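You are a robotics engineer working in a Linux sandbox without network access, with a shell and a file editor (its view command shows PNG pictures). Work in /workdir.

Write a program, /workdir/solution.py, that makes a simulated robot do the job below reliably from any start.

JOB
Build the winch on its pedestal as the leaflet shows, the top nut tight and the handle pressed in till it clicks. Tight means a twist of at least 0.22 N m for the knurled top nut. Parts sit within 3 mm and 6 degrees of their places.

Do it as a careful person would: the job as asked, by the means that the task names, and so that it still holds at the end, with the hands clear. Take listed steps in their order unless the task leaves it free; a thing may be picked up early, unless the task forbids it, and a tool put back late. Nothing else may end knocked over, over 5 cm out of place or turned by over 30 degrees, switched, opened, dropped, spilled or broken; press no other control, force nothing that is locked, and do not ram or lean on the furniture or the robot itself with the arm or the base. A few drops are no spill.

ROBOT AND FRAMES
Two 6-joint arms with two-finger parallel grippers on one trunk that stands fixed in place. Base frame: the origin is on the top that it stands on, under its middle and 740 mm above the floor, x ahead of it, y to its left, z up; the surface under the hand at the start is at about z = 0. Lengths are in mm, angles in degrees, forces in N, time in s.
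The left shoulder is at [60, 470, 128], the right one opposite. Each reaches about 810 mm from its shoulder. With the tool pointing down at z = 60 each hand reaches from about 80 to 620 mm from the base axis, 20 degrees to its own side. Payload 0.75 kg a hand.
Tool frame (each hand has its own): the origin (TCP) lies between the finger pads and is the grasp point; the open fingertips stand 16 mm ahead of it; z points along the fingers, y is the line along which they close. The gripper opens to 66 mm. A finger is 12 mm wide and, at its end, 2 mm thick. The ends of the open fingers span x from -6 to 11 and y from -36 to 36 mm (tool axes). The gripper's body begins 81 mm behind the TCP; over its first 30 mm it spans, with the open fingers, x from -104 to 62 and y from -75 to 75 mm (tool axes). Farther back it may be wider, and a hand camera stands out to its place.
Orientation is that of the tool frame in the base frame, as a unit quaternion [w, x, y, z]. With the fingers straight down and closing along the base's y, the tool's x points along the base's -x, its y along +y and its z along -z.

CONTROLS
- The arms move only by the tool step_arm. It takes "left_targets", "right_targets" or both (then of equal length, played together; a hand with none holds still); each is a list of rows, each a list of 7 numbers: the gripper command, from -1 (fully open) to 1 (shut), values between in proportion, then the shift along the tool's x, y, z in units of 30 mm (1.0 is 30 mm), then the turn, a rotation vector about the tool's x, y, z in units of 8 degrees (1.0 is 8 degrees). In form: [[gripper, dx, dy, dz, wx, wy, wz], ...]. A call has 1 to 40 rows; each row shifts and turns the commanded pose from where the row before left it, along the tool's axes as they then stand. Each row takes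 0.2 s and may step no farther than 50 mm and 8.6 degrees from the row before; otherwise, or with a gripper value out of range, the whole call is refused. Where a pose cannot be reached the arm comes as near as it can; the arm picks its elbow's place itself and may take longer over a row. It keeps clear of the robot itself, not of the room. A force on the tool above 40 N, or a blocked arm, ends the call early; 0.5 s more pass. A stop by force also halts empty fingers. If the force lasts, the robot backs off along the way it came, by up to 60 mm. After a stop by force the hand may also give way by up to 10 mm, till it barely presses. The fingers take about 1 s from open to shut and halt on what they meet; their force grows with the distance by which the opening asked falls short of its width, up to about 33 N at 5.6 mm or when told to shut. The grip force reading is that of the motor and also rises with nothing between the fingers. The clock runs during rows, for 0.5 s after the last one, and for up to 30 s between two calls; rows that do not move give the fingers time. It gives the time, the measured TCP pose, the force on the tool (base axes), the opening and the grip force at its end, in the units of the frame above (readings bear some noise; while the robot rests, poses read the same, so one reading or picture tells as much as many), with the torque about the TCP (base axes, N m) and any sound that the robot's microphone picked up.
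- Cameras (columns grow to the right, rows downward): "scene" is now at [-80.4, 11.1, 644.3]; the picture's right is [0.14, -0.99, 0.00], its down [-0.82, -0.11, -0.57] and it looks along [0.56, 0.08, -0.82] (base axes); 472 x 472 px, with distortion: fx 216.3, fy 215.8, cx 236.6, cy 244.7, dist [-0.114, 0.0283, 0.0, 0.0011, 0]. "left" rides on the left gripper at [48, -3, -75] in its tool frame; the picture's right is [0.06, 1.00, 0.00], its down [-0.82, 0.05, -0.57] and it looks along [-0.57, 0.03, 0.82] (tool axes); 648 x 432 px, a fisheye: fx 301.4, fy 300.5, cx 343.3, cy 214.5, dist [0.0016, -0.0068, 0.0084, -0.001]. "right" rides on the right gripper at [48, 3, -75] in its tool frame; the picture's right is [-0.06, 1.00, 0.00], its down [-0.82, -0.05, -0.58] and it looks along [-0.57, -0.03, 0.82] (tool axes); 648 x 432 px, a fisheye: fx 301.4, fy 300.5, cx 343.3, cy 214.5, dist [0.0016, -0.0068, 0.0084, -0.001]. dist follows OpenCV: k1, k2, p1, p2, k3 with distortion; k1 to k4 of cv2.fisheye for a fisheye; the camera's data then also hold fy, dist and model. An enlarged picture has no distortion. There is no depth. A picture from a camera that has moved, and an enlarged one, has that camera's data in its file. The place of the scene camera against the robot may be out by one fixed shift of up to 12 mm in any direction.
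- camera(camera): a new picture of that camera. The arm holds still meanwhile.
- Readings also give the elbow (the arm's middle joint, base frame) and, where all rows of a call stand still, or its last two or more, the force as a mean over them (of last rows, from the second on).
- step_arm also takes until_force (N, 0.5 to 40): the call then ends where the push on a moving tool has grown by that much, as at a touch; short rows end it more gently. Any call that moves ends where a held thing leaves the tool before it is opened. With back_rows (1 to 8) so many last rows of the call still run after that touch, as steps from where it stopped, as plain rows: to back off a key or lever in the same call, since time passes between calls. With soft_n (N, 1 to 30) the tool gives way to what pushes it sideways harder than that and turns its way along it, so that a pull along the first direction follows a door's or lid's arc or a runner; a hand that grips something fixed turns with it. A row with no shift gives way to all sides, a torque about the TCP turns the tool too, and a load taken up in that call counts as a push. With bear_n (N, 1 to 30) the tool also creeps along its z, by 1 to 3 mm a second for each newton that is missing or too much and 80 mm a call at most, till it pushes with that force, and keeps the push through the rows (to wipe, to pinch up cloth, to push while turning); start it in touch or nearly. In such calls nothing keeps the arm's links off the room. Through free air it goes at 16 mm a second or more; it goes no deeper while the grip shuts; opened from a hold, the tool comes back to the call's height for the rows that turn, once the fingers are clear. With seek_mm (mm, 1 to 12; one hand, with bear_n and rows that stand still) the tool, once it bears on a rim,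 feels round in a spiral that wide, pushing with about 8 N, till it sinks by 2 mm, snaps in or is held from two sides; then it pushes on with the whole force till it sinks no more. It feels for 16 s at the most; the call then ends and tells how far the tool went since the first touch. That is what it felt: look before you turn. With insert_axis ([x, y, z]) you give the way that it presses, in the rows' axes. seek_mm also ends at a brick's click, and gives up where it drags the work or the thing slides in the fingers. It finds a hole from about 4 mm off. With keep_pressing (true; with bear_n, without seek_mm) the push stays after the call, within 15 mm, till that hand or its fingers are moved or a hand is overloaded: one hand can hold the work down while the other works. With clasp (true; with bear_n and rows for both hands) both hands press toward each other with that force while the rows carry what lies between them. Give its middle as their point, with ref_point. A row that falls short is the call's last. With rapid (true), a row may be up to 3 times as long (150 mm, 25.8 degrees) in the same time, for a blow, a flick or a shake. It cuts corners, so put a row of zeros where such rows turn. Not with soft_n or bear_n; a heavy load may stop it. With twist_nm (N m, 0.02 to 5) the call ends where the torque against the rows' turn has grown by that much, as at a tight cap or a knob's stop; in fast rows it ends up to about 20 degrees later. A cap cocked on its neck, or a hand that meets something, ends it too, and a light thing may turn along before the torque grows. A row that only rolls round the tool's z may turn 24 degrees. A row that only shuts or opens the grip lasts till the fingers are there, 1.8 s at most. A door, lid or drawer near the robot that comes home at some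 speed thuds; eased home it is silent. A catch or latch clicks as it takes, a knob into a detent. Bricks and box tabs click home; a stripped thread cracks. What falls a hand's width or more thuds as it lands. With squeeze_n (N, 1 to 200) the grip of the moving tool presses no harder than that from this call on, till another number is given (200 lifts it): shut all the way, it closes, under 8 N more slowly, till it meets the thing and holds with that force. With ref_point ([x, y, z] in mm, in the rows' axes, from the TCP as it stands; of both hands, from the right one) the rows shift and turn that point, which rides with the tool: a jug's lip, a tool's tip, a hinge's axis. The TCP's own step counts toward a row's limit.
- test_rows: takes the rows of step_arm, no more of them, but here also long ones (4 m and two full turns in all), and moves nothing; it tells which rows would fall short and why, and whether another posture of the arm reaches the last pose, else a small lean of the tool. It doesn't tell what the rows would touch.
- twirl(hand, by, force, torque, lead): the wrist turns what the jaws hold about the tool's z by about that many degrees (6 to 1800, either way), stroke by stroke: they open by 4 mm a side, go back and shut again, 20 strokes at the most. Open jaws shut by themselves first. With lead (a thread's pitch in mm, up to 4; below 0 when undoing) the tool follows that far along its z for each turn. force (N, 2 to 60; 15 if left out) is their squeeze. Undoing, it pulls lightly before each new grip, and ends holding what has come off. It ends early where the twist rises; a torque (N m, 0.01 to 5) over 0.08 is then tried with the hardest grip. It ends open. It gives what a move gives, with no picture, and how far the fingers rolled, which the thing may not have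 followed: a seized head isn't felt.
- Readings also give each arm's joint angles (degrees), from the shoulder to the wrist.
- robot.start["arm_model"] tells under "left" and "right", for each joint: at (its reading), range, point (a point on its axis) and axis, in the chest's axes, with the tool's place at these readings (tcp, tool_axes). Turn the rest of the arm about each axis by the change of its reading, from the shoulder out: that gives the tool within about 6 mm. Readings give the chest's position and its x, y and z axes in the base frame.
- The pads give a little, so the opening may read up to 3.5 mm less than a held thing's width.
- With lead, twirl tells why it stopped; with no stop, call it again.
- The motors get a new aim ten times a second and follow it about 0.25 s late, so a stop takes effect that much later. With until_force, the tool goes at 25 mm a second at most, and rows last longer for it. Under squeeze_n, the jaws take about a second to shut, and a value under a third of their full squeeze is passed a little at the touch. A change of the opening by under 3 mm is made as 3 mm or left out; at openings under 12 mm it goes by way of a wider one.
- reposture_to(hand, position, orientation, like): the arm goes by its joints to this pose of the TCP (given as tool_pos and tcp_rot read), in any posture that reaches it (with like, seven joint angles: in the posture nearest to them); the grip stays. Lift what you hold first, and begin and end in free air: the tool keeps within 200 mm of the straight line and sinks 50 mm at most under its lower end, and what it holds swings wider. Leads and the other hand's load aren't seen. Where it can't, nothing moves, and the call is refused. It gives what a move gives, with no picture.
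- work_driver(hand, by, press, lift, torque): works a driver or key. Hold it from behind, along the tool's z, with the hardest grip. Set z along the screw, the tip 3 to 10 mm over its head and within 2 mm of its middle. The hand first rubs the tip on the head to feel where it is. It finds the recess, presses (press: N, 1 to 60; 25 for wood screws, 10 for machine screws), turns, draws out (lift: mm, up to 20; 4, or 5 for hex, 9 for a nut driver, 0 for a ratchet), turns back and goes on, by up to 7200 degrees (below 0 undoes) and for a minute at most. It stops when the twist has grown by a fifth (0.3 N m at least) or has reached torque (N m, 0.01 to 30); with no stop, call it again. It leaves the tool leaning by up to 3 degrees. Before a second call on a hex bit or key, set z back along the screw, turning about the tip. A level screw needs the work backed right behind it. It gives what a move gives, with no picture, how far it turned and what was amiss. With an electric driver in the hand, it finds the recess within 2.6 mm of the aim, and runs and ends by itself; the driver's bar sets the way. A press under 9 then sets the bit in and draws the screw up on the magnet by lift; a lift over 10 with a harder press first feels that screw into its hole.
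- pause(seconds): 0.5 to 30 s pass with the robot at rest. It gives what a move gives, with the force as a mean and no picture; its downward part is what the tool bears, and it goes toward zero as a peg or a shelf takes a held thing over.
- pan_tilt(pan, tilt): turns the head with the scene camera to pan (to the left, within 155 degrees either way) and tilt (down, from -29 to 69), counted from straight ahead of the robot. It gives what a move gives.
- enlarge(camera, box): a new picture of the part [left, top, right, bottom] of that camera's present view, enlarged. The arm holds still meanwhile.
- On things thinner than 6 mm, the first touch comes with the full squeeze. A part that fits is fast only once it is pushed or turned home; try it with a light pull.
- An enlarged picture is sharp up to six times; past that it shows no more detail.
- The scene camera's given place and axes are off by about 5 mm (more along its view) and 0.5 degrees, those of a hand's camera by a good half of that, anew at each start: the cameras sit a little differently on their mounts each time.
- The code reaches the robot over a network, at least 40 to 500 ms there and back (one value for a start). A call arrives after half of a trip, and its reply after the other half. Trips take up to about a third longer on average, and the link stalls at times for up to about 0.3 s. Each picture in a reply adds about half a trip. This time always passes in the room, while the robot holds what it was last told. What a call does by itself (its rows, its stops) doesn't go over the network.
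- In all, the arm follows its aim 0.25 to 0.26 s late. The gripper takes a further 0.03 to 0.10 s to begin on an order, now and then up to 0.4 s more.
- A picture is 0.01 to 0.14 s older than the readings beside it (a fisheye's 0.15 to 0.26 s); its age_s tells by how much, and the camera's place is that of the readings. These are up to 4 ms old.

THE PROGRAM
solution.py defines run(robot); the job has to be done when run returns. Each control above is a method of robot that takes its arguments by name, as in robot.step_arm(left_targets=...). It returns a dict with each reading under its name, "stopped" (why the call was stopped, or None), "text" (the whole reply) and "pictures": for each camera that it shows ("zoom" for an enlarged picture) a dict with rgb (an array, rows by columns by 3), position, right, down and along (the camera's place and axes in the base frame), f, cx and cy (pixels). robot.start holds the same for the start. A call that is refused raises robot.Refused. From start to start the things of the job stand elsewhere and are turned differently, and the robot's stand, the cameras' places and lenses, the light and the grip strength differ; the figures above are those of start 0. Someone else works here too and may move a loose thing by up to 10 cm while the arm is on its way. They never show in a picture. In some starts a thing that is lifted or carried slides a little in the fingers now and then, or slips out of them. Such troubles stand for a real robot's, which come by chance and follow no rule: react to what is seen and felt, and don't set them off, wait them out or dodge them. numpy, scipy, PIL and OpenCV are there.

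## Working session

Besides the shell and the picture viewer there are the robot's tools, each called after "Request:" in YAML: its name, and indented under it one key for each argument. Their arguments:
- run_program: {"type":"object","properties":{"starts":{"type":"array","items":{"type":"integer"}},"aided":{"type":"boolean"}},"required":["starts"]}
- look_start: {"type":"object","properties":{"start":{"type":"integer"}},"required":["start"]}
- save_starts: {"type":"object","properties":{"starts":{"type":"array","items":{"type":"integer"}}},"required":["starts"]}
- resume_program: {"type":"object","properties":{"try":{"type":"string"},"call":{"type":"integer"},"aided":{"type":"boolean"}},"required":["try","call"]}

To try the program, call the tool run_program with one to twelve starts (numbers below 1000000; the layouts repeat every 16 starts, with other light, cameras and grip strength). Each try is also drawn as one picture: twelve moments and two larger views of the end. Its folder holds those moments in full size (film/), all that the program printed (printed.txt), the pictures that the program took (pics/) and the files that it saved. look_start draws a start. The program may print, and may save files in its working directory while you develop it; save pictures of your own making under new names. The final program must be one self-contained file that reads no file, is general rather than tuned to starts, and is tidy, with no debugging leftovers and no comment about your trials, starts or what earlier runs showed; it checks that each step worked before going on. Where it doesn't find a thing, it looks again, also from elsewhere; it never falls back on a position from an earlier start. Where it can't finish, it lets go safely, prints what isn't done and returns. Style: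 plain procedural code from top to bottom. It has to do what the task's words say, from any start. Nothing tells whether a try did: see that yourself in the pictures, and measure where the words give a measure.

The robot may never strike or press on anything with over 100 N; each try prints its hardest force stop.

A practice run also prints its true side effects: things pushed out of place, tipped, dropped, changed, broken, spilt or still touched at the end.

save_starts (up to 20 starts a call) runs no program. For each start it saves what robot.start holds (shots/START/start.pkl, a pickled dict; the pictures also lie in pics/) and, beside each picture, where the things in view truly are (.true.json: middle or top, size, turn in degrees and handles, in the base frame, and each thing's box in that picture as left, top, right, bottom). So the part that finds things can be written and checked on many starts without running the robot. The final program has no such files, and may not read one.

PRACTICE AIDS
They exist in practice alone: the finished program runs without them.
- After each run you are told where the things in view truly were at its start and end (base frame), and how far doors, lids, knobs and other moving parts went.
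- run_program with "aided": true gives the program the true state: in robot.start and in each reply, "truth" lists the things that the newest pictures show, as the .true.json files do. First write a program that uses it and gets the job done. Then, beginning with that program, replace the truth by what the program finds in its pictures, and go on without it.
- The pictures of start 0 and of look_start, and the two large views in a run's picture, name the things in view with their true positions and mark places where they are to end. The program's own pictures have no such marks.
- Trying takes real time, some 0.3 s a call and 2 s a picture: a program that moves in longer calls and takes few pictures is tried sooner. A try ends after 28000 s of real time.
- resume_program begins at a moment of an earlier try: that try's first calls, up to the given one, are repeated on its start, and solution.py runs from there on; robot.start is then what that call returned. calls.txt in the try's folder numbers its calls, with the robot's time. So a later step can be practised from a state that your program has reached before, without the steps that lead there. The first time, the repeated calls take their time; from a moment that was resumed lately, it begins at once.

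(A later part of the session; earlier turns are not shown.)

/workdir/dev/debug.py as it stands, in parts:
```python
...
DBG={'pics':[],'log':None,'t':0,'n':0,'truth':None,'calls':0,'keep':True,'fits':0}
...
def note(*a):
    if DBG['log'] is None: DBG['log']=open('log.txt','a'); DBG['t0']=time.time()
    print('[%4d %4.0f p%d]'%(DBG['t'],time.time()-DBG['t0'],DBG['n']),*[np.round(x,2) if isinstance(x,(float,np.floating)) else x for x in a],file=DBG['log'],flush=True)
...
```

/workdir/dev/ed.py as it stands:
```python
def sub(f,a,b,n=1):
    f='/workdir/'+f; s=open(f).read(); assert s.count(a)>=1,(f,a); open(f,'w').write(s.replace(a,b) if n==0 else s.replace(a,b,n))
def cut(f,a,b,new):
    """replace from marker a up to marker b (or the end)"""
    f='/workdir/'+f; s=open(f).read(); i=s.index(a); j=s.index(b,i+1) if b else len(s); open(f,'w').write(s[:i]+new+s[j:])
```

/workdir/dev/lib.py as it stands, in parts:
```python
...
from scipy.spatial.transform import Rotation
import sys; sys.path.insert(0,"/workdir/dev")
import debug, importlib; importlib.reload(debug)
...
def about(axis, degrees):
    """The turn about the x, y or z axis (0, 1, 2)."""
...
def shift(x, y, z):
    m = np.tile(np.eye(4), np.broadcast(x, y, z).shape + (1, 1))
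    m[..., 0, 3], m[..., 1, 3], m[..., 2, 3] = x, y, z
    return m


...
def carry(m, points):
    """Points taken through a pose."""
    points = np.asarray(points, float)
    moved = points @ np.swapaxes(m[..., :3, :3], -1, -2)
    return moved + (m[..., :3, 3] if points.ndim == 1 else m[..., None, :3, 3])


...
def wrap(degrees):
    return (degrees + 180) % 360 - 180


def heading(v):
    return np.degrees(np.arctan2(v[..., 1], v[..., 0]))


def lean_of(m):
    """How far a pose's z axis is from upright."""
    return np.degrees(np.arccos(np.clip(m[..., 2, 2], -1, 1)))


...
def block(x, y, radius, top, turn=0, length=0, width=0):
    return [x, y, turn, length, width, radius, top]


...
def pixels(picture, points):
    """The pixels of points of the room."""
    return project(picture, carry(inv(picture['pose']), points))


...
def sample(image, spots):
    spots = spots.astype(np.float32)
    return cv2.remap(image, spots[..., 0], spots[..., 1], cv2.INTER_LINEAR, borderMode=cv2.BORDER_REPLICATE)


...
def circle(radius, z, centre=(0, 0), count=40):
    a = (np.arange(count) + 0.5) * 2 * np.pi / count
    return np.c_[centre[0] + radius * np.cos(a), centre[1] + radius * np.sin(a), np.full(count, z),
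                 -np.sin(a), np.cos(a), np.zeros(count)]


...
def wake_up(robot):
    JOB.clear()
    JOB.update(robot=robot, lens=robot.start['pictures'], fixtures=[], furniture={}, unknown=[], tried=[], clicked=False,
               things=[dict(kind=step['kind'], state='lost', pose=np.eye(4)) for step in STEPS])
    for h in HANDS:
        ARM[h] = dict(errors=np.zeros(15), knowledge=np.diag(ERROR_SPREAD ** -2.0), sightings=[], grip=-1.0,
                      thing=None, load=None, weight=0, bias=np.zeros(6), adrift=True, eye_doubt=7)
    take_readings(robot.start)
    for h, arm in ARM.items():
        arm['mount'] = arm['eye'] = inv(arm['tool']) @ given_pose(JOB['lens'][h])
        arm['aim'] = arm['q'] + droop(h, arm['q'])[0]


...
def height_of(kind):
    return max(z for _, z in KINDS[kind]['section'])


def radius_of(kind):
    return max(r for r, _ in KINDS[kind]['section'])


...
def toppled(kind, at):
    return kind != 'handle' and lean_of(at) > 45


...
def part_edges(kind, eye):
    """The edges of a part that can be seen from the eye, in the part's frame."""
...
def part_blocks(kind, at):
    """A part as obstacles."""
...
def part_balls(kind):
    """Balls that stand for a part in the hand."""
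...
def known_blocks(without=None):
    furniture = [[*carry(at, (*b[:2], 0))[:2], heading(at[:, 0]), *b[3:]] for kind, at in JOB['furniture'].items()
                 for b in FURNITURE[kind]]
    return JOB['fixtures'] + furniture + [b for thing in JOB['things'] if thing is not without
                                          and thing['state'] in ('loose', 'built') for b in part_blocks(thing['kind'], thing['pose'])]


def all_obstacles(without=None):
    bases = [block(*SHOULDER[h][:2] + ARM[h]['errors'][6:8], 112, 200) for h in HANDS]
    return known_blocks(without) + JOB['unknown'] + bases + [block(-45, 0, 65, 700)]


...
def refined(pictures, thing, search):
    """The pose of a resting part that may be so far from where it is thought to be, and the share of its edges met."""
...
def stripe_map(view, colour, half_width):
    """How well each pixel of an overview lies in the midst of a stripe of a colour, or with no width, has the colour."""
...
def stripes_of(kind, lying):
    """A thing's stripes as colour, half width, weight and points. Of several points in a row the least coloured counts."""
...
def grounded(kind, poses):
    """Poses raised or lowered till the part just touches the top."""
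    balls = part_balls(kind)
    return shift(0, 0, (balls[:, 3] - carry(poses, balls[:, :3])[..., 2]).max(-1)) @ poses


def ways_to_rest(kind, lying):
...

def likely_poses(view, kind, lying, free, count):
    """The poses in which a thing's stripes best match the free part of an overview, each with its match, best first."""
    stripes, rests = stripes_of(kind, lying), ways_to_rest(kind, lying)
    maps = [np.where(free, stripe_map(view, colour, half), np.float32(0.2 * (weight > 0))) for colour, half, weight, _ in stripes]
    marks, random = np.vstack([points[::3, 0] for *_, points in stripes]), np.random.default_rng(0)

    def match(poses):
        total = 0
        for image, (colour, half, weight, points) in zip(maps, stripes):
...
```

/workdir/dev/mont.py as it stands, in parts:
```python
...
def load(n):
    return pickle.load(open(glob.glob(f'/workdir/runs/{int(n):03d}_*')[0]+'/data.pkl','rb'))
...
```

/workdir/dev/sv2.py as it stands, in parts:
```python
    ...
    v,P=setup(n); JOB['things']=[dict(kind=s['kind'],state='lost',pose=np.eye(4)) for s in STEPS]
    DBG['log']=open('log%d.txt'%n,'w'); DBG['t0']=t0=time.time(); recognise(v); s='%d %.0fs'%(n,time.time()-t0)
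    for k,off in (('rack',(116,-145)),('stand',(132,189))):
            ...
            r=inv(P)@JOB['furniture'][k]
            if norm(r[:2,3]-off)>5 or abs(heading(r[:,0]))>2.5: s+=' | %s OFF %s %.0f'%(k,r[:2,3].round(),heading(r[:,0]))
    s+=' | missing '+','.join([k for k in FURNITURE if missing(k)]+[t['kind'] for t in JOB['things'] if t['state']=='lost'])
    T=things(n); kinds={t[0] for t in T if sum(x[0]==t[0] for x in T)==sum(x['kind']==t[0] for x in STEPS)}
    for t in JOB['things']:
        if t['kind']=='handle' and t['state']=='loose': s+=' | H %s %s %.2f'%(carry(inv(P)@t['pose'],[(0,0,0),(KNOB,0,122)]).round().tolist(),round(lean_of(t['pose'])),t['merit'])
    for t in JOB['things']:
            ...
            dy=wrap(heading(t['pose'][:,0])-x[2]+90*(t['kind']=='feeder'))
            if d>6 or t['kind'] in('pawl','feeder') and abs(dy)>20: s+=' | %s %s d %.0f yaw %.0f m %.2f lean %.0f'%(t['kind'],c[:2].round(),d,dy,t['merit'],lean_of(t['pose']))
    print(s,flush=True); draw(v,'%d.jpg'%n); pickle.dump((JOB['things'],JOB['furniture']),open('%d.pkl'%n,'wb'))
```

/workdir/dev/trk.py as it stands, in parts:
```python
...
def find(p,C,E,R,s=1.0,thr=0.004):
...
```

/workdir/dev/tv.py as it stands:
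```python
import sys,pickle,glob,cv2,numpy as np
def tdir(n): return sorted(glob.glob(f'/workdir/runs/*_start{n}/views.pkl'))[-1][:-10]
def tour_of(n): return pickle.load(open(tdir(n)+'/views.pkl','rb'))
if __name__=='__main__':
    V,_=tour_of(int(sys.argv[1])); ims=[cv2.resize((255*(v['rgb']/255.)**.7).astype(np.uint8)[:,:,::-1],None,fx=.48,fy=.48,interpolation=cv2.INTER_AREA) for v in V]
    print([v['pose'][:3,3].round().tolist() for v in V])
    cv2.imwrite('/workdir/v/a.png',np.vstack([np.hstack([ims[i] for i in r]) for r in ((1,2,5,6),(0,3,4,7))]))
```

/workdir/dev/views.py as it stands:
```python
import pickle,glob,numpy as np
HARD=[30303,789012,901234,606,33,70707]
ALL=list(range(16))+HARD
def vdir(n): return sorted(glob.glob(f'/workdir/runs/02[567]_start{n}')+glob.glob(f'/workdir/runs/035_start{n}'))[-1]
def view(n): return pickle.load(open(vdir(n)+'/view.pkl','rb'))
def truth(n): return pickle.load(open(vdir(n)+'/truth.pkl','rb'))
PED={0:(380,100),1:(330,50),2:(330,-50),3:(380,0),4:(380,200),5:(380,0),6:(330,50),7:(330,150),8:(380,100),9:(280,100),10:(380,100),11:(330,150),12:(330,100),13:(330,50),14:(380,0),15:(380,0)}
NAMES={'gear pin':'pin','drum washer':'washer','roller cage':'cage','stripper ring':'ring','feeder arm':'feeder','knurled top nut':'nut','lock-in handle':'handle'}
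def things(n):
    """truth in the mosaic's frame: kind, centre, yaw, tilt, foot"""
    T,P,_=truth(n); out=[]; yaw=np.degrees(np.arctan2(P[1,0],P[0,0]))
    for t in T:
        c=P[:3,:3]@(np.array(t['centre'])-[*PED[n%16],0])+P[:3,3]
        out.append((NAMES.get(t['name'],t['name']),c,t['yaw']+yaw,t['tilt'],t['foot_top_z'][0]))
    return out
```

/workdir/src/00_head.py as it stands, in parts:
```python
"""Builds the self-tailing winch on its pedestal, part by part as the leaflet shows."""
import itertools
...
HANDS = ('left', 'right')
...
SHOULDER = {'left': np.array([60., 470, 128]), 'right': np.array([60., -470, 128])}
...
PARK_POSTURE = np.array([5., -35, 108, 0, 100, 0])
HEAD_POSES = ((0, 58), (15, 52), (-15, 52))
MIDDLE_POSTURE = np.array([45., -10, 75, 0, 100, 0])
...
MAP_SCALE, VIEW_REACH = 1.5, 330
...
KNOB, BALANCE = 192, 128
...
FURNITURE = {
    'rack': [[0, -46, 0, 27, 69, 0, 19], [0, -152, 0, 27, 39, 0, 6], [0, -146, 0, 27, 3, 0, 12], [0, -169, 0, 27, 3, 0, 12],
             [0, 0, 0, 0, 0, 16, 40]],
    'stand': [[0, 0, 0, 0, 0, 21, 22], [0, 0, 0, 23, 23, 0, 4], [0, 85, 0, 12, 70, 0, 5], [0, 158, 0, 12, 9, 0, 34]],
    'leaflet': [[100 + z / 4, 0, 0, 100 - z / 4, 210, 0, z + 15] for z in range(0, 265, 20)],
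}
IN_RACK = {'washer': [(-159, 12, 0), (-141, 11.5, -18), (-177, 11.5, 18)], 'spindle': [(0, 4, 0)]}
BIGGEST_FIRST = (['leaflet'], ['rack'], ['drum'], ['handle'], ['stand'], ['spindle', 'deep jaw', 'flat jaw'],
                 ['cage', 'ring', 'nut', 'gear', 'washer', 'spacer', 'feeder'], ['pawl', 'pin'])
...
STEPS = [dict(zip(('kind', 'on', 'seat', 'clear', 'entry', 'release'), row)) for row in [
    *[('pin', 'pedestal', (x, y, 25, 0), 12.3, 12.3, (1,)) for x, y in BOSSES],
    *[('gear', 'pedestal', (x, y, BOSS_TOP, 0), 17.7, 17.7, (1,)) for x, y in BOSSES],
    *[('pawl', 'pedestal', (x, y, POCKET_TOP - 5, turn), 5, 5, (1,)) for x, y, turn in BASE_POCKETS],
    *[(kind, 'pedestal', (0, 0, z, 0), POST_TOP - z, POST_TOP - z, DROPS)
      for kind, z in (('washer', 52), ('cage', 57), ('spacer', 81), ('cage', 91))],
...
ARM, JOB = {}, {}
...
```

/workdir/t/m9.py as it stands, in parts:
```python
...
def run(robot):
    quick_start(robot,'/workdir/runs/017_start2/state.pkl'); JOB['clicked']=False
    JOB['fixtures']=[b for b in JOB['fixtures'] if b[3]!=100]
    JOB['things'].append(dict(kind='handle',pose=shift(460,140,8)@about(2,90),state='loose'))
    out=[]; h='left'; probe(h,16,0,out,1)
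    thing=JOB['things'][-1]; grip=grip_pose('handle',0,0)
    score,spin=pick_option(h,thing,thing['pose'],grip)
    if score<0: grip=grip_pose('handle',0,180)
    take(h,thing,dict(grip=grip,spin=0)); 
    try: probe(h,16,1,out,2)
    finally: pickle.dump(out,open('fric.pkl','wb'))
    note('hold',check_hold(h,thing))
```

View /workdir/v/a.png

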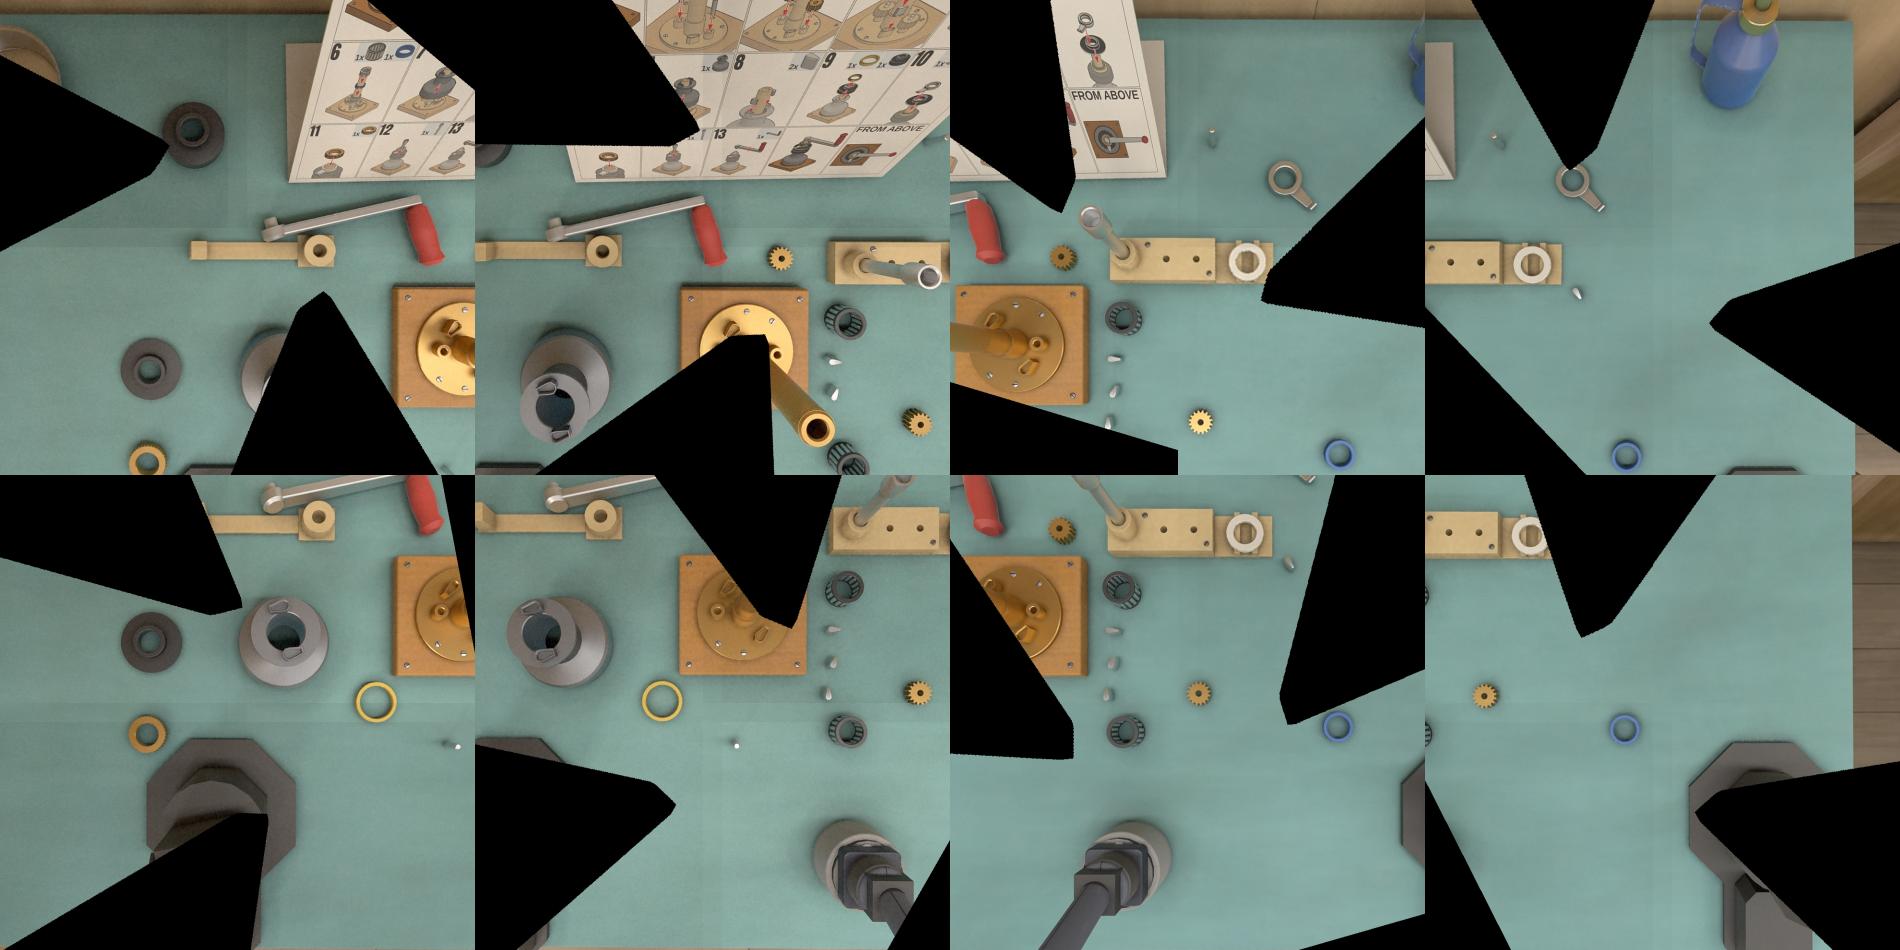

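Request:
run_program:
  starts: [0,33,901234,70707,789012,5,606,30303]
  aided: true

```text
start 0: the program ran to its end; ended at 193 s after 108 calls; force stops 0; side effects: none; picture: runs/037_start0/film.png
truly, at the start (base frame, mm): gear pin middle [648.0, -153.0, 15.0], turned 21.0 degrees; gear middle [524.0, 147.0, 6.0], turned 44.0 degrees; gear pin middle [369.0, -113.0, 15.0], turned 104.0 degrees; gear middle [314.0, -210.0, 6.0], turned 86.0 degrees; pawl middle [565.0, -144.0, 7.0], turned -152.0 degrees; pawl middle [433.0, -264.0, 7.0], turned 112.0 degrees; pawl middle [327.0, -155.0, 7.0], turned 128.0 degrees; pawl middle [283.0, -126.0, 7.0], turned -9.0 degrees; drum washer middle [495.0, -204.0, 15.0], turned -90.0 degrees; roller cage middle [386.0, -222.0, 12.0], turned -104.0 degrees; roller cage middle [632.0, -267.0, 12.0], turned -73.0 degrees; spacer middle [305.0, -289.0, 5.0], turned -46.0 degrees; drum middle [402.0, 284.0, 50.0], turned -89.0 degrees; deep jaw middle [340.0, 459.0, 17.0], turned 14.0 degrees; stripper ring middle [502.0, 48.0, 5.0], turned -38.0 degrees; flat jaw middle [272.0, 290.0, 8.0], turned 169.0 degrees
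truly, at the end (base frame, mm): gear middle [524.0, 147.0, 6.0], turned 44.0 degrees; gear pin middle [369.0, -113.0, 15.0], turned 104.0 degrees; gear middle [314.0, -210.0, 6.0], turned 86.0 degrees; pawl middle [327.0, -155.0, 7.0], turned 128.0 degrees; pawl middle [283.0, -126.0, 7.0], turned -9.0 degrees; drum washer middle [495.0, -204.0, 15.0], turned -90.0 degrees; roller cage middle [386.0, -222.0, 12.0], turned -104.0 degrees; roller cage middle [632.0, -267.0, 12.0], turned -73.0 degrees; spacer middle [305.0, -289.0, 5.0], turned -46.0 degrees; drum middle [402.0, 284.0, 50.0], turned -89.0 degrees; deep jaw middle [340.0, 459.0, 17.0], turned 14.0 degrees; stripper ring middle [502.0, 48.0, 5.0], turned -38.0 degrees; flat jaw middle [272.0, 290.0, 8.0], turned 169.0 degrees; feeder arm middle [294.0, -26.0, 5.0], turned 92.0 degrees; spindle middle [495.0, -45.0, 65.0], turned -90.0 degrees; knurled top nut middle [217.0, 397.0, 6.0], turned -96.0 degrees

start 33: the program ran to its end; ended at 238 s after 107 calls; force stops 0; side effects: none; picture: runs/037_start33/film.png
truly, at the start (base frame, mm): gear pin middle [287.0, -99.0, 15.0], turned -4.0 degrees; gear middle [435.0, -32.0, 6.0], turned -163.0 degrees; gear pin middle [470.0, 75.0, 15.0], turned 6.0 degrees; gear middle [123.0, -144.0, 6.0], turned -110.0 degrees; pawl middle [481.0, 21.0, 7.0], turned -35.0 degrees; pawl middle [314.0, 170.0, 7.0], turned -18.0 degrees; pawl middle [362.0, -252.0, 7.0], turned 115.0 degrees; pawl middle [507.0, -26.0, 7.0], turned 158.0 degrees; drum washer middle [445.0, -254.0, 15.0], turned -90.0 degrees; roller cage middle [216.0, -61.0, 12.0], turned -11.0 degrees; roller cage middle [542.0, -284.0, 12.0], turned 161.0 degrees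; spacer middle [357.0, -87.0, 5.0], turned 86.0 degrees; drum middle [350.0, 270.0, 50.0], turned -14.0 degrees; deep jaw middle [378.0, 467.0, 17.0], turned -54.0 degrees; stripper ring middle [130.0, 343.0, 5.0], turned 147.0 degrees; flat jaw middle [164.0, 25.0, 8.0], turned 94.0 degrees
truly, at the end (base frame, mm): gear pin middle [287.0, -99.0, 15.0], turned -4.0 degrees; gear middle [435.0, -32.0, 6.0], turned -163.0 degrees; gear pin middle [470.0, 75.0, 15.0], turned 6.0 degrees; gear middle [123.0, -144.0, 6.0], turned -110.0 degrees; pawl middle [481.0, 21.0, 7.0], turned -35.0 degrees; pawl middle [314.0, 170.0, 7.0], turned -18.0 degrees; pawl middle [362.0, -252.0, 7.0], turned 115.0 degrees; pawl middle [507.0, -26.0, 7.0], turned 158.0 degrees; drum washer middle [445.0, -254.0, 15.0], turned -90.0 degrees; roller cage middle [216.0, -61.0, 12.0], turned -11.0 degrees; roller cage middle [542.0, -284.0, 12.0], turned 161.0 degrees; spacer middle [357.0, -87.0, 5.0], turned 86.0 degrees; drum middle [350.0, 270.0, 50.0], turned -14.0 degrees; deep jaw middle [378.0, 467.0, 17.0], turned -54.0 degrees; stripper ring middle [130.0, 343.0, 5.0], turned 147.0 degrees; flat jaw middle [164.0, 25.0, 8.0], turned 94.0 degrees

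start 901234: the program ran to its end; ended at 199 s after 110 calls; force stops 0; side effects: none; picture: runs/037_start901234/film.png
truly, at the start (base frame, mm): gear pin middle [319.0, -367.0, 15.0], turned 167.0 degrees; gear middle [540.0, -288.0, 6.0], turned -173.0 degrees; gear pin middle [545.0, 47.0, 15.0], turned -89.0 degrees; gear middle [507.0, -121.0, 6.0], turned -17.0 degrees; pawl middle [272.0, -248.0, 7.0], turned 91.0 degrees; pawl middle [344.0, -246.0, 7.0], turned 6.0 degrees; pawl middle [334.0, -152.0, 7.0], turned -161.0 degrees; pawl middle [250.0, -204.0, 7.0], turned -159.0 degrees; drum washer middle [445.0, -354.0, 15.0], turned -90.0 degrees; roller cage middle [441.0, 31.0, 12.0], turned -104.0 degrees; roller cage middle [139.0, -280.0, 12.0], turned -128.0 degrees; spacer middle [267.0, -442.0, 5.0], turned -159.0 degrees; drum middle [299.0, 147.0, 50.0], turned 152.0 degrees; deep jaw middle [610.0, 273.0, 17.0], turned 4.0 degrees; stripper ring middle [88.0, 103.0, 5.0], turned 174.0 degrees; flat jaw middle [146.0, 311.0, 8.0], turned 63.0 degrees
truly, at the end (base frame, mm): gear pin middle [319.0, -367.0, 15.0], turned 167.0 degrees; gear middle [540.0, -288.0, 6.0], turned -173.0 degrees; gear pin middle [545.0, 47.0, 15.0], turned -89.0 degrees; gear middle [507.0, -121.0, 6.0], turned -17.0 degrees; pawl middle [272.0, -248.0, 7.0], turned 91.0 degrees; pawl middle [344.0, -246.0, 7.0], turned 6.0 degrees; pawl middle [334.0, -152.0, 7.0], turned -161.0 degrees; pawl middle [250.0, -204.0, 7.0], turned -159.0 degrees; drum washer middle [445.0, -354.0, 15.0], turned -90.0 degrees; roller cage middle [441.0, 31.0, 12.0], turned -104.0 degrees; roller cage middle [139.0, -280.0, 12.0], turned -128.0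 degrees; spacer middle [267.0, -442.0, 5.0], turned -159.0 degrees; drum middle [299.0, 147.0, 50.0], turned 152.0 degrees; deep jaw middle [610.0, 273.0, 17.0], turned 4.0 degrees; stripper ring middle [88.0, 103.0, 5.0], turned 174.0 degrees; flat jaw middle [146.0, 311.0, 8.0], turned 63.0 degrees

start 70707: the program ran to its end; ended at 206 s after 108 calls; force stops 0; side effects: none; picture: runs/037_start70707/film.png
truly, at the start (base frame, mm): gear pin middle [280.0, -337.0, 15.0], turned -103.0 degrees; gear middle [194.0, -27.0, 6.0], turned 163.0 degrees; gear pin middle [297.0, -362.0, 15.0], turned 86.0 degrees; gear middle [112.0, -277.0, 6.0], turned -21.0 degrees; pawl middle [434.0, -148.0, 7.0], turned -93.0 degrees; pawl middle [313.0, -212.0, 7.0], turned -157.0 degrees; pawl middle [273.0, 43.0, 7.0], turned -75.0 degrees; pawl middle [184.0, -225.0, 7.0], turned 0.0 degrees; drum washer middle [495.0, -304.0, 15.0], turned -90.0 degrees; roller cage middle [505.0, -23.0, 12.0], turned 98.0 degrees; roller cage middle [275.0, -147.0, 12.0], turned 178.0 degrees; spacer middle [541.0, -396.0, 5.0], turned -115.0 degrees; drum middle [399.0, 168.0, 50.0], turned -88.0 degrees; deep jaw middle [408.0, 297.0, 17.0], turned -95.0 degrees; stripper ring middle [137.0, 46.0, 5.0], turned 179.0 degrees; flat jaw middle [161.0, 338.0, 8.0], turned -104.0 degrees
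truly, at the end (base frame, mm): gear pin middle [280.0, -337.0, 15.0], turned -103.0 degrees; gear middle [194.0, -27.0, 6.0], turned 163.0 degrees; gear pin middle [297.0, -362.0, 15.0], turned 86.0 degrees; gear middle [112.0, -277.0, 6.0], turned -21.0 degrees; pawl middle [434.0, -148.0, 7.0], turned -93.0 degrees; pawl middle [313.0, -212.0, 7.0], turned -157.0 degrees; pawl middle [273.0, 43.0, 7.0], turned -75.0 degrees; pawl middle [184.0, -225.0, 7.0], turned 0.0 degrees; drum washer middle [495.0, -304.0, 15.0], turned -90.0 degrees; roller cage middle [505.0, -23.0, 12.0], turned 98.0 degrees; roller cage middle [275.0, -147.0, 12.0], turned 178.0 degrees; spacer middle [541.0, -396.0, 5.0], turned -115.0 degrees; drum middle [399.0, 168.0, 50.0], turned -88.0 degrees; deep jaw middle [408.0, 297.0, 17.0], turned -95.0 degrees; stripper ring middle [137.0, 46.0, 5.0], turned 179.0 degrees; flat jaw middle [161.0, 338.0, 8.0], turned -104.0 degrees

start 789012: the program ran to its end; ended at 177 s after 107 calls; force stops 0; side effects: none; picture: runs/037_start789012/film.png
truly, at the start (base frame, mm): gear pin middle [565.0, 206.0, 15.0], turned -99.0 degrees; gear middle [344.0, -91.0, 6.0], turned 3.0 degrees; gear middle [595.0, -87.0, 6.0], turned 132.0 degrees; pawl middle [386.0, -23.0, 7.0], turned -94.0 degrees; pawl middle [415.0, -28.0, 7.0], turned -38.0 degrees; pawl middle [324.0, 60.0, 7.0], turned -25.0 degrees; pawl middle [262.0, 182.0, 7.0], turned -45.0 degrees; drum washer middle [495.0, -104.0, 15.0], turned -90.0 degrees; roller cage middle [224.0, -116.0, 12.0], turned 78.0 degrees; roller cage middle [210.0, 189.0, 12.0], turned -78.0 degrees; spacer middle [512.0, 123.0, 5.0], turned -87.0 degrees; drum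 middle [405.0, 370.0, 50.0], turned -177.0 degrees; deep jaw middle [408.0, 603.0, 17.0], turned -154.0 degrees; stripper ring middle [497.0, 239.0, 5.0], turned -128.0 degrees; flat jaw middle [208.0, 532.0, 8.0], turned -7.0 degrees; feeder arm middle [328.0, -170.0, 5.0], turned -34.0 degrees
truly, at the end (base frame, mm): gear pin middle [565.0, 206.0, 15.0], turned -99.0 degrees; gear middle [344.0, -91.0, 6.0], turned 3.0 degrees; gear middle [595.0, -87.0, 6.0], turned 132.0 degrees; pawl middle [386.0, -23.0, 7.0], turned -94.0 degrees; pawl middle [415.0, -28.0, 7.0], turned -38.0 degrees; pawl middle [324.0, 60.0, 7.0], turned -25.0 degrees; pawl middle [262.0, 182.0, 7.0], turned -45.0 degrees; drum washer middle [495.0, -104.0, 15.0], turned -90.0 degrees; roller cage middle [224.0, -116.0, 12.0], turned 78.0 degrees; roller cage middle [210.0, 189.0, 12.0], turned -78.0 degrees; spacer middle [512.0, 123.0, 5.0], turned -87.0 degrees; drum middle [405.0, 370.0, 50.0], turned -177.0 degrees; deep jaw middle [408.0, 603.0, 17.0], turned -154.0 degrees; stripper ring middle [497.0, 239.0, 5.0], turned -128.0 degrees; flat jaw middle [208.0, 532.0, 8.0], turned -7.0 degrees; feeder arm middle [328.0, -170.0, 5.0], turned -34.0 degrees

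start 5: the program ran to its end; ended at 190 s after 108 calls; force stops 0; side effects: none; picture: runs/037_start5/film.png
truly, at the start (base frame, mm): gear pin middle [669.0, -297.0, 15.0], turned 116.0 degrees; gear middle [409.0, -248.0, 6.0], turned -153.0 degrees; gear middle [525.0, -53.0, 6.0], turned 93.0 degrees; pawl middle [442.0, -137.0, 7.0], turned -68.0 degrees; pawl middle [479.0, -66.0, 7.0], turned -30.0 degrees; pawl middle [289.0, -141.0, 7.0], turned 142.0 degrees; pawl middle [262.0, -347.0, 7.0], turned -31.0 degrees; drum washer middle [495.0, -304.0, 15.0], turned -90.0 degrees; roller cage middle [154.0, -73.0, 12.0], turned 33.0 degrees; roller cage middle [261.0, -246.0, 12.0], turned -55.0 degrees; spacer middle [574.0, -278.0, 5.0], turned 154.0 degrees; drum middle [363.0, 189.0, 50.0], turned -174.0 degrees; deep jaw middle [129.0, 153.0, 17.0], turned -141.0 degrees; stripper ring middle [332.0, 460.0, 5.0], turned 173.0 degrees; flat jaw middle [182.0, 288.0, 8.0], turned 70.0 degrees; feeder arm middle [387.0, -381.0, 5.0], turned -85.0 degrees
truly, at the end (base frame, mm): gear pin middle [669.0, -297.0, 15.0], turned 116.0 degrees; gear middle [409.0, -248.0, 6.0], turned -153.0 degrees; gear middle [525.0, -53.0, 6.0], turned 93.0 degrees; pawl middle [442.0, -137.0, 7.0], turned -68.0 degrees; pawl middle [479.0, -66.0, 7.0], turned -30.0 degrees; pawl middle [289.0, -141.0, 7.0], turned 142.0 degrees; pawl middle [262.0, -347.0, 7.0], turned -31.0 degrees; drum washer middle [495.0, -304.0, 15.0], turned -90.0 degrees; roller cage middle [154.0, -73.0, 12.0], turned 33.0 degrees; roller cage middle [261.0, -246.0, 12.0], turned -55.0 degrees; spacer middle [574.0, -278.0, 5.0], turned 154.0 degrees; drum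 middle [363.0, 189.0, 50.0], turned -174.0 degrees; deep jaw middle [129.0, 153.0, 17.0], turned -141.0 degrees; stripper ring middle [332.0, 460.0, 5.0], turned 173.0 degrees; flat jaw middle [182.0, 288.0, 8.0], turned 70.0 degrees; feeder arm middle [387.0, -381.0, 5.0], turned -85.0 degrees

start 606: the program ran to its end; ended at 210 s after 108 calls; force stops 0; side effects: none; picture: runs/037_start606/film.png
truly, at the start (base frame, mm): gear pin middle [501.0, 93.0, 4.0], turned 170.0 degrees; gear middle [527.0, -77.0, 6.0], turned -149.0 degrees; gear pin middle [273.0, -8.0, 15.0], turned -23.0 degrees; gear middle [274.0, -267.0, 6.0], turned 58.0 degrees; pawl middle [284.0, -454.0, 7.0], turned 63.0 degrees; pawl middle [347.0, -167.0, 7.0], turned -90.0 degrees; pawl middle [405.0, -245.0, 7.0], turned 23.0 degrees; pawl middle [115.0, -70.0, 7.0], turned -101.0 degrees; drum washer middle [495.0, -304.0, 15.0], turned -90.0 degrees; roller cage middle [218.0, -39.0, 12.0], turned 169.0 degrees; roller cage middle [363.0, -455.0, 12.0], turned -42.0 degrees; spacer middle [275.0, -135.0, 5.0], turned 104.0 degrees; drum middle [364.0, 193.0, 50.0], turned -80.0 degrees; deep jaw middle [326.0, 346.0, 17.0], turned -84.0 degrees; stripper ring middle [85.0, 175.0, 5.0], turned 173.0 degrees; flat jaw middle [184.0, 338.0, 8.0], turned -104.0 degrees
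truly, at the end (base frame, mm): gear pin middle [501.0, 93.0, 4.0], turned 170.0 degrees; gear middle [527.0, -77.0, 6.0], turned -149.0 degrees; gear pin middle [273.0, -8.0, 15.0], turned -23.0 degrees; gear middle [274.0, -267.0, 6.0], turned 58.0 degrees; pawl middle [284.0, -454.0, 7.0], turned 63.0 degrees; pawl middle [347.0, -167.0, 7.0], turned -90.0 degrees; pawl middle [115.0, -70.0, 7.0], turned -101.0 degrees; drum washer middle [495.0, -304.0, 15.0], turned -90.0 degrees; roller cage middle [218.0, -39.0, 12.0], turned 169.0 degrees; roller cage middle [363.0, -455.0, 12.0], turned -42.0 degrees; spacer middle [275.0, -135.0, 5.0], turned 104.0 degrees; drum middle [364.0, 193.0, 50.0], turned -80.0 degrees; deep jaw middle [326.0, 346.0, 17.0], turned -84.0 degrees; stripper ring middle [85.0, 175.0, 5.0], turned 173.0 degrees; flat jaw middle [184.0, 338.0, 8.0], turned -104.0 degrees; feeder arm middle [171.0, -275.0, 5.0], turned 159.0 degrees

start 30303: the program ran to its end; ended at 207 s after 108 calls; force stops 0; side effects: none; picture: runs/037_start30303/film.png
truly, at the start (base frame, mm): gear pin middle [539.0, 72.0, 15.0], turned -13.0 degrees; gear middle [495.0, 12.0, 6.0], turned -112.0 degrees; gear pin middle [552.0, -175.0, 15.0], turned -176.0 degrees; gear middle [262.0, -164.0, 6.0], turned -155.0 degrees; pawl middle [318.0, -145.0, 7.0], turned -52.0 degrees; pawl middle [263.0, 67.0, 7.0], turned -36.0 degrees; pawl middle [169.0, -198.0, 7.0], turned 98.0 degrees; pawl middle [510.0, -56.0, 7.0], turned 167.0 degrees; drum washer middle [495.0, -304.0, 15.0], turned -90.0 degrees; roller cage middle [476.0, -399.0, 12.0], turned -129.0 degrees; roller cage middle [215.0, -424.0, 12.0], turned -155.0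 degrees; spacer middle [235.0, -47.0, 5.0], turned 64.0 degrees; drum middle [353.0, 197.0, 50.0], turned -94.0 degrees; deep jaw middle [407.0, 324.0, 17.0], turned -83.0 degrees; stripper ring middle [134.0, 13.0, 5.0], turned 82.0 degrees; flat jaw middle [175.0, 305.0, 8.0], turned -120.0 degrees
truly, at the end (base frame, mm): gear pin middle [539.0, 72.0, 15.0], turned -13.0 degrees; gear middle [495.0, 12.0, 6.0], turned -112.0 degrees; gear middle [262.0, -164.0, 6.0], turned -155.0 degrees; pawl middle [318.0, -145.0, 7.0], turned -52.0 degrees; pawl middle [263.0, 67.0, 7.0], turned -36.0 degrees; pawl middle [169.0, -198.0, 7.0], turned 98.0 degrees; drum washer middle [495.0, -304.0, 15.0], turned -90.0 degrees; roller cage middle [476.0, -399.0, 12.0], turned -129.0 degrees; roller cage middle [215.0, -424.0, 12.0], turned -155.0 degrees; spacer middle [235.0, -47.0, 5.0], turned 64.0 degrees; drum middle [353.0, 197.0, 50.0], turned -94.0 degrees; deep jaw middle [407.0, 324.0, 17.0], turned -83.0 degrees; stripper ring middle [134.0, 13.0, 5.0], turned 82.0 degrees; flat jaw middle [175.0, 305.0, 8.0], turned -120.0 degrees; feeder arm middle [111.0, -143.0, 5.0], turned 22.0 degrees; spindle middle [495.0, -145.0, 65.0], turned -90.0 degrees
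```

```bash
cd /workdir && python - <<'E'
import sys; sys.path.insert(0,'dev')
from ed import *
f='src/65_survey.py'
cut(f,'def likely_poses(',None,'''def colour_match(views, stripes, poses):
    """How well the free parts of some overviews show a thing's stripes at each of these poses."""
    total = 0
    for colour, half, weight, points in stripes:
        places = carry(poses, points.reshape(-1, 3)) + (0, 0, half * (colour == 'steel' and half > 5))
        value, count = 0.002 * (weight > 0), 0.01
        for view in views:
            spots = pixels(view, places)
            free = sample(view['free'], spots)
            value, count = value + free * sample(stripe_map(view, colour, half), spots), count + free
        total = total + weight * (value / count).reshape(len(poses), len(points), -1).min(2).mean(1)
    return total


def likely_poses(view, others, kind, lying, count):
    """The poses in which a thing's stripes best match an overview, and some others with it, each with its match."""
    stripes, rests, random = stripes_of(kind, lying), ways_to_rest(kind, lying), np.random.default_rng(0)
    marks = np.vstack([points[::3, 0] for *_, points in stripes])
    first = (stripe_map(view, *stripes[0][:2]) * view['free'])[::3, ::3]
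    rows, columns = np.nonzero(first > max(first.max() / 3, 0.21))
    if not len(rows):
        return []
    spots = random.integers(len(rows), size=min(3 * len(rows) * len(rests), 30000))
    rests = random.choice(rests, len(spots))
    eye, anchors = view['pose'][:3, 3], carry(rests, random.choice(stripes[0][3], len(spots)))[:, 0]
    rays = np.c_[view['cy'] - 3 * rows[spots], view['cx'] - 3 * columns[spots]] / view['f']
    poses = shift(*(eye[:2] + rays * (eye[2] - anchors[:, 2:]) - anchors[:, :2]).T, 0) @ rests
    poses = poses[np.argsort(-colour_match([view], stripes, poses))[:2000]]
    matches = colour_match([view] + others, stripes, poses)
    poses, found = poses[np.argsort(-matches)[:(matches > 0.15).sum()]], []
    while len(poses) and len(found) < count:
        best = poses[0]
        for size in (30, 15, 8, 4, 3, 2, 1.5, 1, 0.5)[3 * (np.ptp(marks) < 150):]:
            x, y, *angles = size * random.normal(size=(5, 100)) * (np.arange(100) > 0)
            middle = shift(*carry(best, marks.mean(0)))
            tilts = about(0, angles[0]) @ about(1, angles[1]) if kind == 'handle' else np.eye(4)
            tries = shift(x, y, 0) @ middle @ about(2, angles[2] * 30 / np.ptp(marks)) @ tilts @ inv(middle) @ best
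            tries = grounded(kind, tries) if kind == 'handle' else tries
            matches = colour_match([view] + others, stripes, tries)
            best = tries[matches.argmax()]
        found.append((matches.max(), best))
        for done in (poses[0], best):
            poses = poses[norm(carry(poses, marks) - carry(done, marks), axis=2).max(1) > 12 + np.ptp(marks) / 10]
    return found


def free_pixels(view, blocks):
    """The pixels of an overview that neither the fingers nor these obstacles cover."""
    free = np.pad(1 - view['fingers'][1:-1, 1:-1], 1)
    for x, y, turn, length, width, radius, top in blocks:
        rim = circle(radius + 2, 0, count=16)[:, :3]
        rim += np.sign(rim) * (length, width, 0)
        outline = carry(shift(x, y, np.array([0, min(top, 0.8 * view['pose'][2, 3])])) @ about(2, turn), rim)
        cv2.fillConvexPoly(free, cv2.convexHull(pixels(view, outline.reshape(-1, 3)).astype(np.int32)), 0)
    return free


def strange_pixels(view):
    """The free pixels of an overview that show something big which is not the mat."""
    other = np.uint8(stripe_map(view, 'mat', 0) < 0.3) & view['free']
    return cv2.morphologyEx(other, cv2.MORPH_OPEN, np.ones((int(45 * MAP_SCALE),) * 2, np.uint8))


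def missing(kind):
    if kind in FURNITURE:
        return kind not in JOB['furniture']
    return sum(thing['kind'] == kind and thing['state'] == 'lost' for thing in JOB['things'])


def sightings_of(views, kind):
    """Where some overviews may show a thing of a kind, each with its merit: by the colours, and for a part by its edges too."""
    long, guesses = kind in ('handle', *FURNITURE), []
    for view in views:
        others = [other for other in views if other is not view and long]
        for lying in (False, True)[kind == 'spindle':1 + (kind in ('pin', 'pawl', 'cage', 'spindle'))]:
            guesses += [(*guess, view) for guess in likely_poses(view, others, kind, lying, 2 + missing(kind))]
        if kind in IN_RACK and 'rack' in JOB['furniture']:
            guesses += [(0.7, JOB['furniture']['rack'] @ shift(0, y, z) @ about(0, roll), view) for y, z, roll in IN_RACK[kind]]
    if kind in FURNITURE:
        return [(match + 0.3, kind, at) for match, at, _ in guesses]
    found = []
    for match, at, view in sorted(guesses, key=lambda guess: -guess[0])[:16 + 8 * missing(kind)]:
        thing = dict(kind=kind, pose=at, state='loose')
        if sample(view['free'], pixels(view, carry(at, part_balls(kind)[None, :, :3]))).mean() > 0.8 * (match != 0.7):
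            at, share = refined([view], thing, 6)
            note('guess', kind, at[:3, 3], lean_of(at), match, share)  #D
            found.append(((match + 2 * share) / 3, kind, at))
    return found


def recognise(views):
    """Notes those of the missing things that some overviews show. What is seen best has the first claim to its place."""
    for group in BIGGEST_FIRST:
        for view in views if any(missing(kind) for kind in group) else ():
            view['free'] = free_pixels(view, known_blocks() * ('handle' not in group))
            if group in BIGGEST_FIRST[-2:]:
                view['free'] &= 1 - cv2.dilate(strange_pixels(view), np.ones((int(30 * MAP_SCALE),) * 2, np.uint8))
        finds, claimed = [find for kind in group if missing(kind) for find in sightings_of(views, kind)], []
        for merit, kind, at in sorted(finds, key=lambda find: -find[0]):
            if merit > 0.55 and kind in FURNITURE:
                JOB['furniture'].setdefault(kind, at)
            elif merit > 0.55:
                middle = carry(at, (0, 0, height_of(kind) / 2))
                if all(norm((middle - other)[:2]) > radius + 8 for other, radius in claimed):
                    note('find', kind, middle, lean_of(at), merit, missing(kind))  #D
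                    if missing(kind):
                        claimed.append((middle, max(radius_of(kind), 15 * toppled(kind, at))))
                        thing = next(thing for thing in JOB['things'] if thing['kind'] == kind and thing['state'] == 'lost')
                        thing.update(pose=at, state='loose')
                        thing['merit'] = merit  #D
''')
sub('src/60_parts.py','''    return JOB['fixtures'] + furniture + [b for thing in JOB['things'] if thing is not without
                                          and thing['state'] in ('loose', 'built') for b in part_blocks(thing['kind'], thing['pose'])]
''','''    parts = [b for thing in JOB['things'] if thing is not without and thing['state'] in ('loose', 'built')
             for b in part_blocks(thing['kind'], thing['pose'])]
    bases = [block(*SHOULDER[h][:2] + ARM[h]['errors'][6:8], 112, 200) for h in HANDS]
    return JOB['fixtures'] + furniture + parts + bases + MAST
''')
sub('src/60_parts.py','''    bases = [block(*SHOULDER[h][:2] + ARM[h]['errors'][6:8], 112, 200) for h in HANDS]
    return known_blocks(without) + JOB['unknown'] + bases + [block(-45, 0, 65, 700)]
''','''    return known_blocks(without) + JOB['unknown']
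''')
sub('src/00_head.py',"HEAD_POSES =","MAST = [[-45, 0, 0, 0, 0, 65, 700], [0, 0, 0, 0, 0, 58, 40]]\nHEAD_POSES =")
E
cat > dev/tr.py <<'E'
"""offline recognition on saved tours: python dev/tr.py N.."""
import sys; sys.path.insert(0,'/workdir/dev')
from lib import *
from tv import *
from views import PED,NAMES
DBG['draw']=False; os.makedirs('/tmp/tr',exist_ok=True); os.chdir('/tmp/tr')
def setup(n):
    V,T=tour_of(n); A,J,_=pickle.load(open(tdir(n)+'/state.pkl','rb')); JOB.clear(); JOB.update(J); ARM.update(A)
    JOB['things']=[dict(kind=s['kind'],state='lost',pose=np.eye(4)) for s in STEPS]; JOB['furniture']={}; JOB['unknown']=[]
    for v in V: v['rgb']=v['rgb'].astype(np.float32); v['n']=0
    P=JOB['pedestal']; out=[]
    for t in T: out.append((NAMES.get(t['name'],t['name']),carry(P,np.array(t['centre'])-[*PED[n%16],0]),t['yaw']+heading(P[:,0]),t['tilt']))
    return V,P,out
def draw(v):
    im=(255*(v['rgb']/255.)**.75).astype(np.uint8)[:,:,::-1].copy(); v['free']=free_pixels(v,known_blocks()); fr=free_pixels(v,all_obstacles())|2*strange_pixels(v)
    im[cv2.morphologyEx(fr,cv2.MORPH_GRADIENT,np.ones((2,2),np.uint8))>0]=(0,255,255)
    for t in JOB['things']:
        if t['state']!='lost':
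            E=part_edges(t['kind'],carry(inv(t['pose']),v['pose'][:3,3])); u=pixels(v,carry(t['pose'],E[:,:3]))
            if abs(u).max()>3000: continue
            for x in u: cv2.circle(im,(int(x[0]*16),int(x[1]*16)),14,(255,0,255),-1,cv2.LINE_AA,4)
            cv2.putText(im,'%s %.2f'%(t['kind'],t.get('merit',0)),(int(u[:,0].max()),int(u[:,1].min())),0,0.8,(255,255,255),2)
    return im
if __name__=='__main__':
  for n in map(int,sys.argv[1:]):
    V,P,T=setup(n); DBG['log']=open('log%d.txt'%n,'w'); DBG['t0']=t0=time.time(); recognise(V); s='%d %.0fs'%(n,time.time()-t0)
    for k,off in (('rack',(116,-145)),('stand',(132,189))):
        if k in JOB['furniture']:
            r=inv(P)@JOB['furniture'][k]
            if norm(r[:2,3]-off)>4 or abs(heading(r[:,0]))>2.5: s+=' | %s OFF %s %.0f'%(k,r[:2,3].round(),heading(r[:,0]))
    if 'leaflet' in JOB['furniture']: r=inv(P)@JOB['furniture']['leaflet']; s+=' | L %s %.0f'%(r[:2,3].round(),heading(r[:,0]))
    s+=' | missing '+','.join([k for k in FURNITURE if missing(k)]+[t['kind'] for t in JOB['things'] if t['state']=='lost'])
    kinds={t[0] for t in T if sum(x[0]==t[0] for x in T)==sum(x['kind']==t[0] for x in STEPS)}; D=[]
    for t in JOB['things']:
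        if t['kind']=='handle' and t['state']=='loose': s+=' | H %s %s %.2f'%(carry(inv(P)@t['pose'],[(0,0,0),(KNOB,0,122)]).round().tolist(),round(lean_of(t['pose'])),t['merit'])
    for t in JOB['things']:
        if t['state']=='loose' and t['kind'] in kinds:
            c=carry(t['pose'],(17*(t['kind']=='feeder'),0,height_of(t['kind'])/2)); d,x=min([(norm(c[:2]-x[1][:2]),x) for x in T if x[0]==t['kind']],key=lambda a:a[0]); D.append(d)
            dy=wrap(heading(t['pose'][:,0])-x[2]+90*(t['kind']=='feeder'))
            if d>5 or t['kind'] in('pawl','feeder') and abs(dy)>20 or toppled(t['kind'],t['pose']): s+=' | %s %s d %.0f yaw %.0f m %.2f lean %.0f'%(t['kind'],c[:2].round(),d,dy,t['merit'],lean_of(t['pose']))
    s+=' | med %.1f low %s'%(np.median(D),min((round(float(t['merit']),2),t['kind']) for t in JOB['things'] if 'merit' in t))
    if 'strange_blocks' in globals(): JOB['unknown']=strange_blocks(V); s+=' strange %d'%len(JOB['unknown'])
    print(s,flush=True); ims=[draw(v) for v in V]
    cv2.imwrite('%d.jpg'%n,np.vstack([np.hstack([ims[i] for i in r]) for r in ((1,2,5,6),(0,3,4,7))])); pickle.dump((ARM,JOB,0),open('%d.pkl'%n,'wb'))
E
cat > dev/trall.sh <<'E'
cd /workdir; (python dev/tr.py 7 0 33 901234 70707 > /tmp/o1 2>&1 & python dev/tr.py 789012 5 606 30303 > /tmp/o2 2>&1; wait); cat /tmp/o1 /tmp/o2
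E
python build.py; sh dev/trall.sh
```

```text
1958 lines
7 38s | L [229.  18.] 1 | missing  | H [[172.0, 255.0, 15.0], [111.0, 36.0, 16.0]] 90 0.82 | pin [ 606. -108.] d 6 yaw 138 m 0.93 lean 0 | pin [688. 680.] d 741 yaw -36 m 0.76 lean 0 | med 2.3 low (0.64, 'drum')
0 35s | L [212.   3.] -1 | missing cage | H [[304.0, 324.0, 15.0], [88.0, 394.0, 25.0]] 86 0.72 | med 1.0 low (0.63, 'drum')
33 35s | stand OFF [134. 193.] 1 | L [243.   6.] -2 | missing gear,washer | H [[91.0, 108.0, 6.0], [149.0, 316.0, 77.0]] 38 0.62 | pawl [473.  79.] d 67 yaw 41 m 0.61 lean 90 | med 1.0 low (0.61, 'pawl')
901234 34s | rack OFF [-424.  779.] 89 | L [243.   4.] -0 | missing washer,spindle | H [[131.0, 189.0, 7.0], [136.0, 389.0, 116.0]] 4 0.66 | med 1.9 low (0.56, 'drum')
70707 34s | stand OFF [-495.  750.] -86 | L [196. -48.] 1 | missing gear,drum | H [[132.0, 183.0, -1.0], [126.0, 387.0, 100.0]] 8 0.62 | pin [ 313. -209.] d 129 yaw 104 m 0.72 lean 0 | pawl [486. -20.] d 137 yaw -30 m 0.81 lean 0 | cage [416. 184.] d 224 yaw 166 m 0.65 lean 90 | pawl [512. -37.] d 134 yaw -94 m 0.78 lean 0 | med 2.8 low (0.62, 'handle')
789012 37s | L [247. -21.] -1 | missing nut | H [[-41.0, 319.0, 13.0], [-202.0, 159.0, 23.0]] 86 0.77 | med 1.7 low (0.57, 'spindle')
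5 34s | L [215.  -4.] 4 | missing washer,drum,deep jaw | H [[99.0, 79.0, 2.0], [-108.0, 67.0, 95.0]] 12 0.61 | cage [155. -74.] d 5 yaw -28 m 0.65 lean 0 | pawl [ 440. -138.] d 5 yaw 92 m 0.91 lean 90 | pawl [ 682. -295.] d 290 yaw 60 m 0.79 lean 0 | med 2.5 low (0.61, 'handle')
606 35s | L [219.   1.] 0 | missing washer,drum | H [[223.0, 262.0, 15.0], [109.0, 65.0, 21.0]] 89 0.77 | pin [365. 246.] d 212 yaw -170 m 0.75 lean 0 | pawl [503.  96.] d 313 yaw -18 m 0.83 lean 0 | med 1.8 low (0.65, 'cage')
30303 36s | stand OFF [-482.  757.] -89 | L [235.  35.] 0 | missing washer,drum | H [[129.0, 182.0, -0.0], [147.0, 380.0, 111.0]] 10 0.58 | pawl [326. 246.] d 191 yaw -119 m 0.68 lean 0 | med 1.5 low (0.58, 'handle')
```

```bash
cd /workdir && python -c "
import cv2
a=cv2.imread('/tmp/tr/70707.jpg'); cv2.imwrite('v/a.png',cv2.resize(a,None,fx=.5,fy=.5,interpolation=cv2.INTER_AREA))"; grep -E 'guess (drum|gear)' /tmp/tr/log70707.txt | cut -c15-100 | head -50
```

```text
 guess drum [417.75 322.91   0.56] 0.0 0.41 0.36
 guess drum [379.98 314.68   0.36] 0.0 0.31 0.3
 guess drum [416.2  303.04   0.17] 0.0 0.28 0.35
 guess drum [174.4  361.82  -0.31] 0.0 0.26 0.2
 guess drum [401.58 172.03  -0.42] 0.0 0.19 0.59
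 guess gear [197.39 -24.69   0.11] 0.0 0.71 0.73
 guess gear [195.55 -24.23   0.13] 0.0 0.68 0.69
 guess gear [194.58 -20.65   0.12] 0.0 0.58 0.58
 guess gear [ 110.83 -271.38    0.06] 0.0 0.4 0.59
 guess gear [196.64 -22.08   0.28] 0.0 0.39 0.55
 guess gear [196.6  -22.2    0.26] 0.0 0.39 0.62
 guess gear [196.66 -21.96   0.24] 0.0 0.39 0.55
 guess gear [249.67 217.32  -0.11] 0.0 0.25 0.36
 guess gear [ 112.01 -271.84    0.13] 0.0 0.24 0.59
 guess gear [234.4  214.52  -0.12] 0.0 0.23 0.32
 guess gear [251.87 226.79   0.62] 0.0 0.22 0.22
 guess gear [236.06 217.29  -0.09] 0.0 0.21 0.32
 guess gear [193.76 -21.4    0.71] 0.0 0.21 0.57
```

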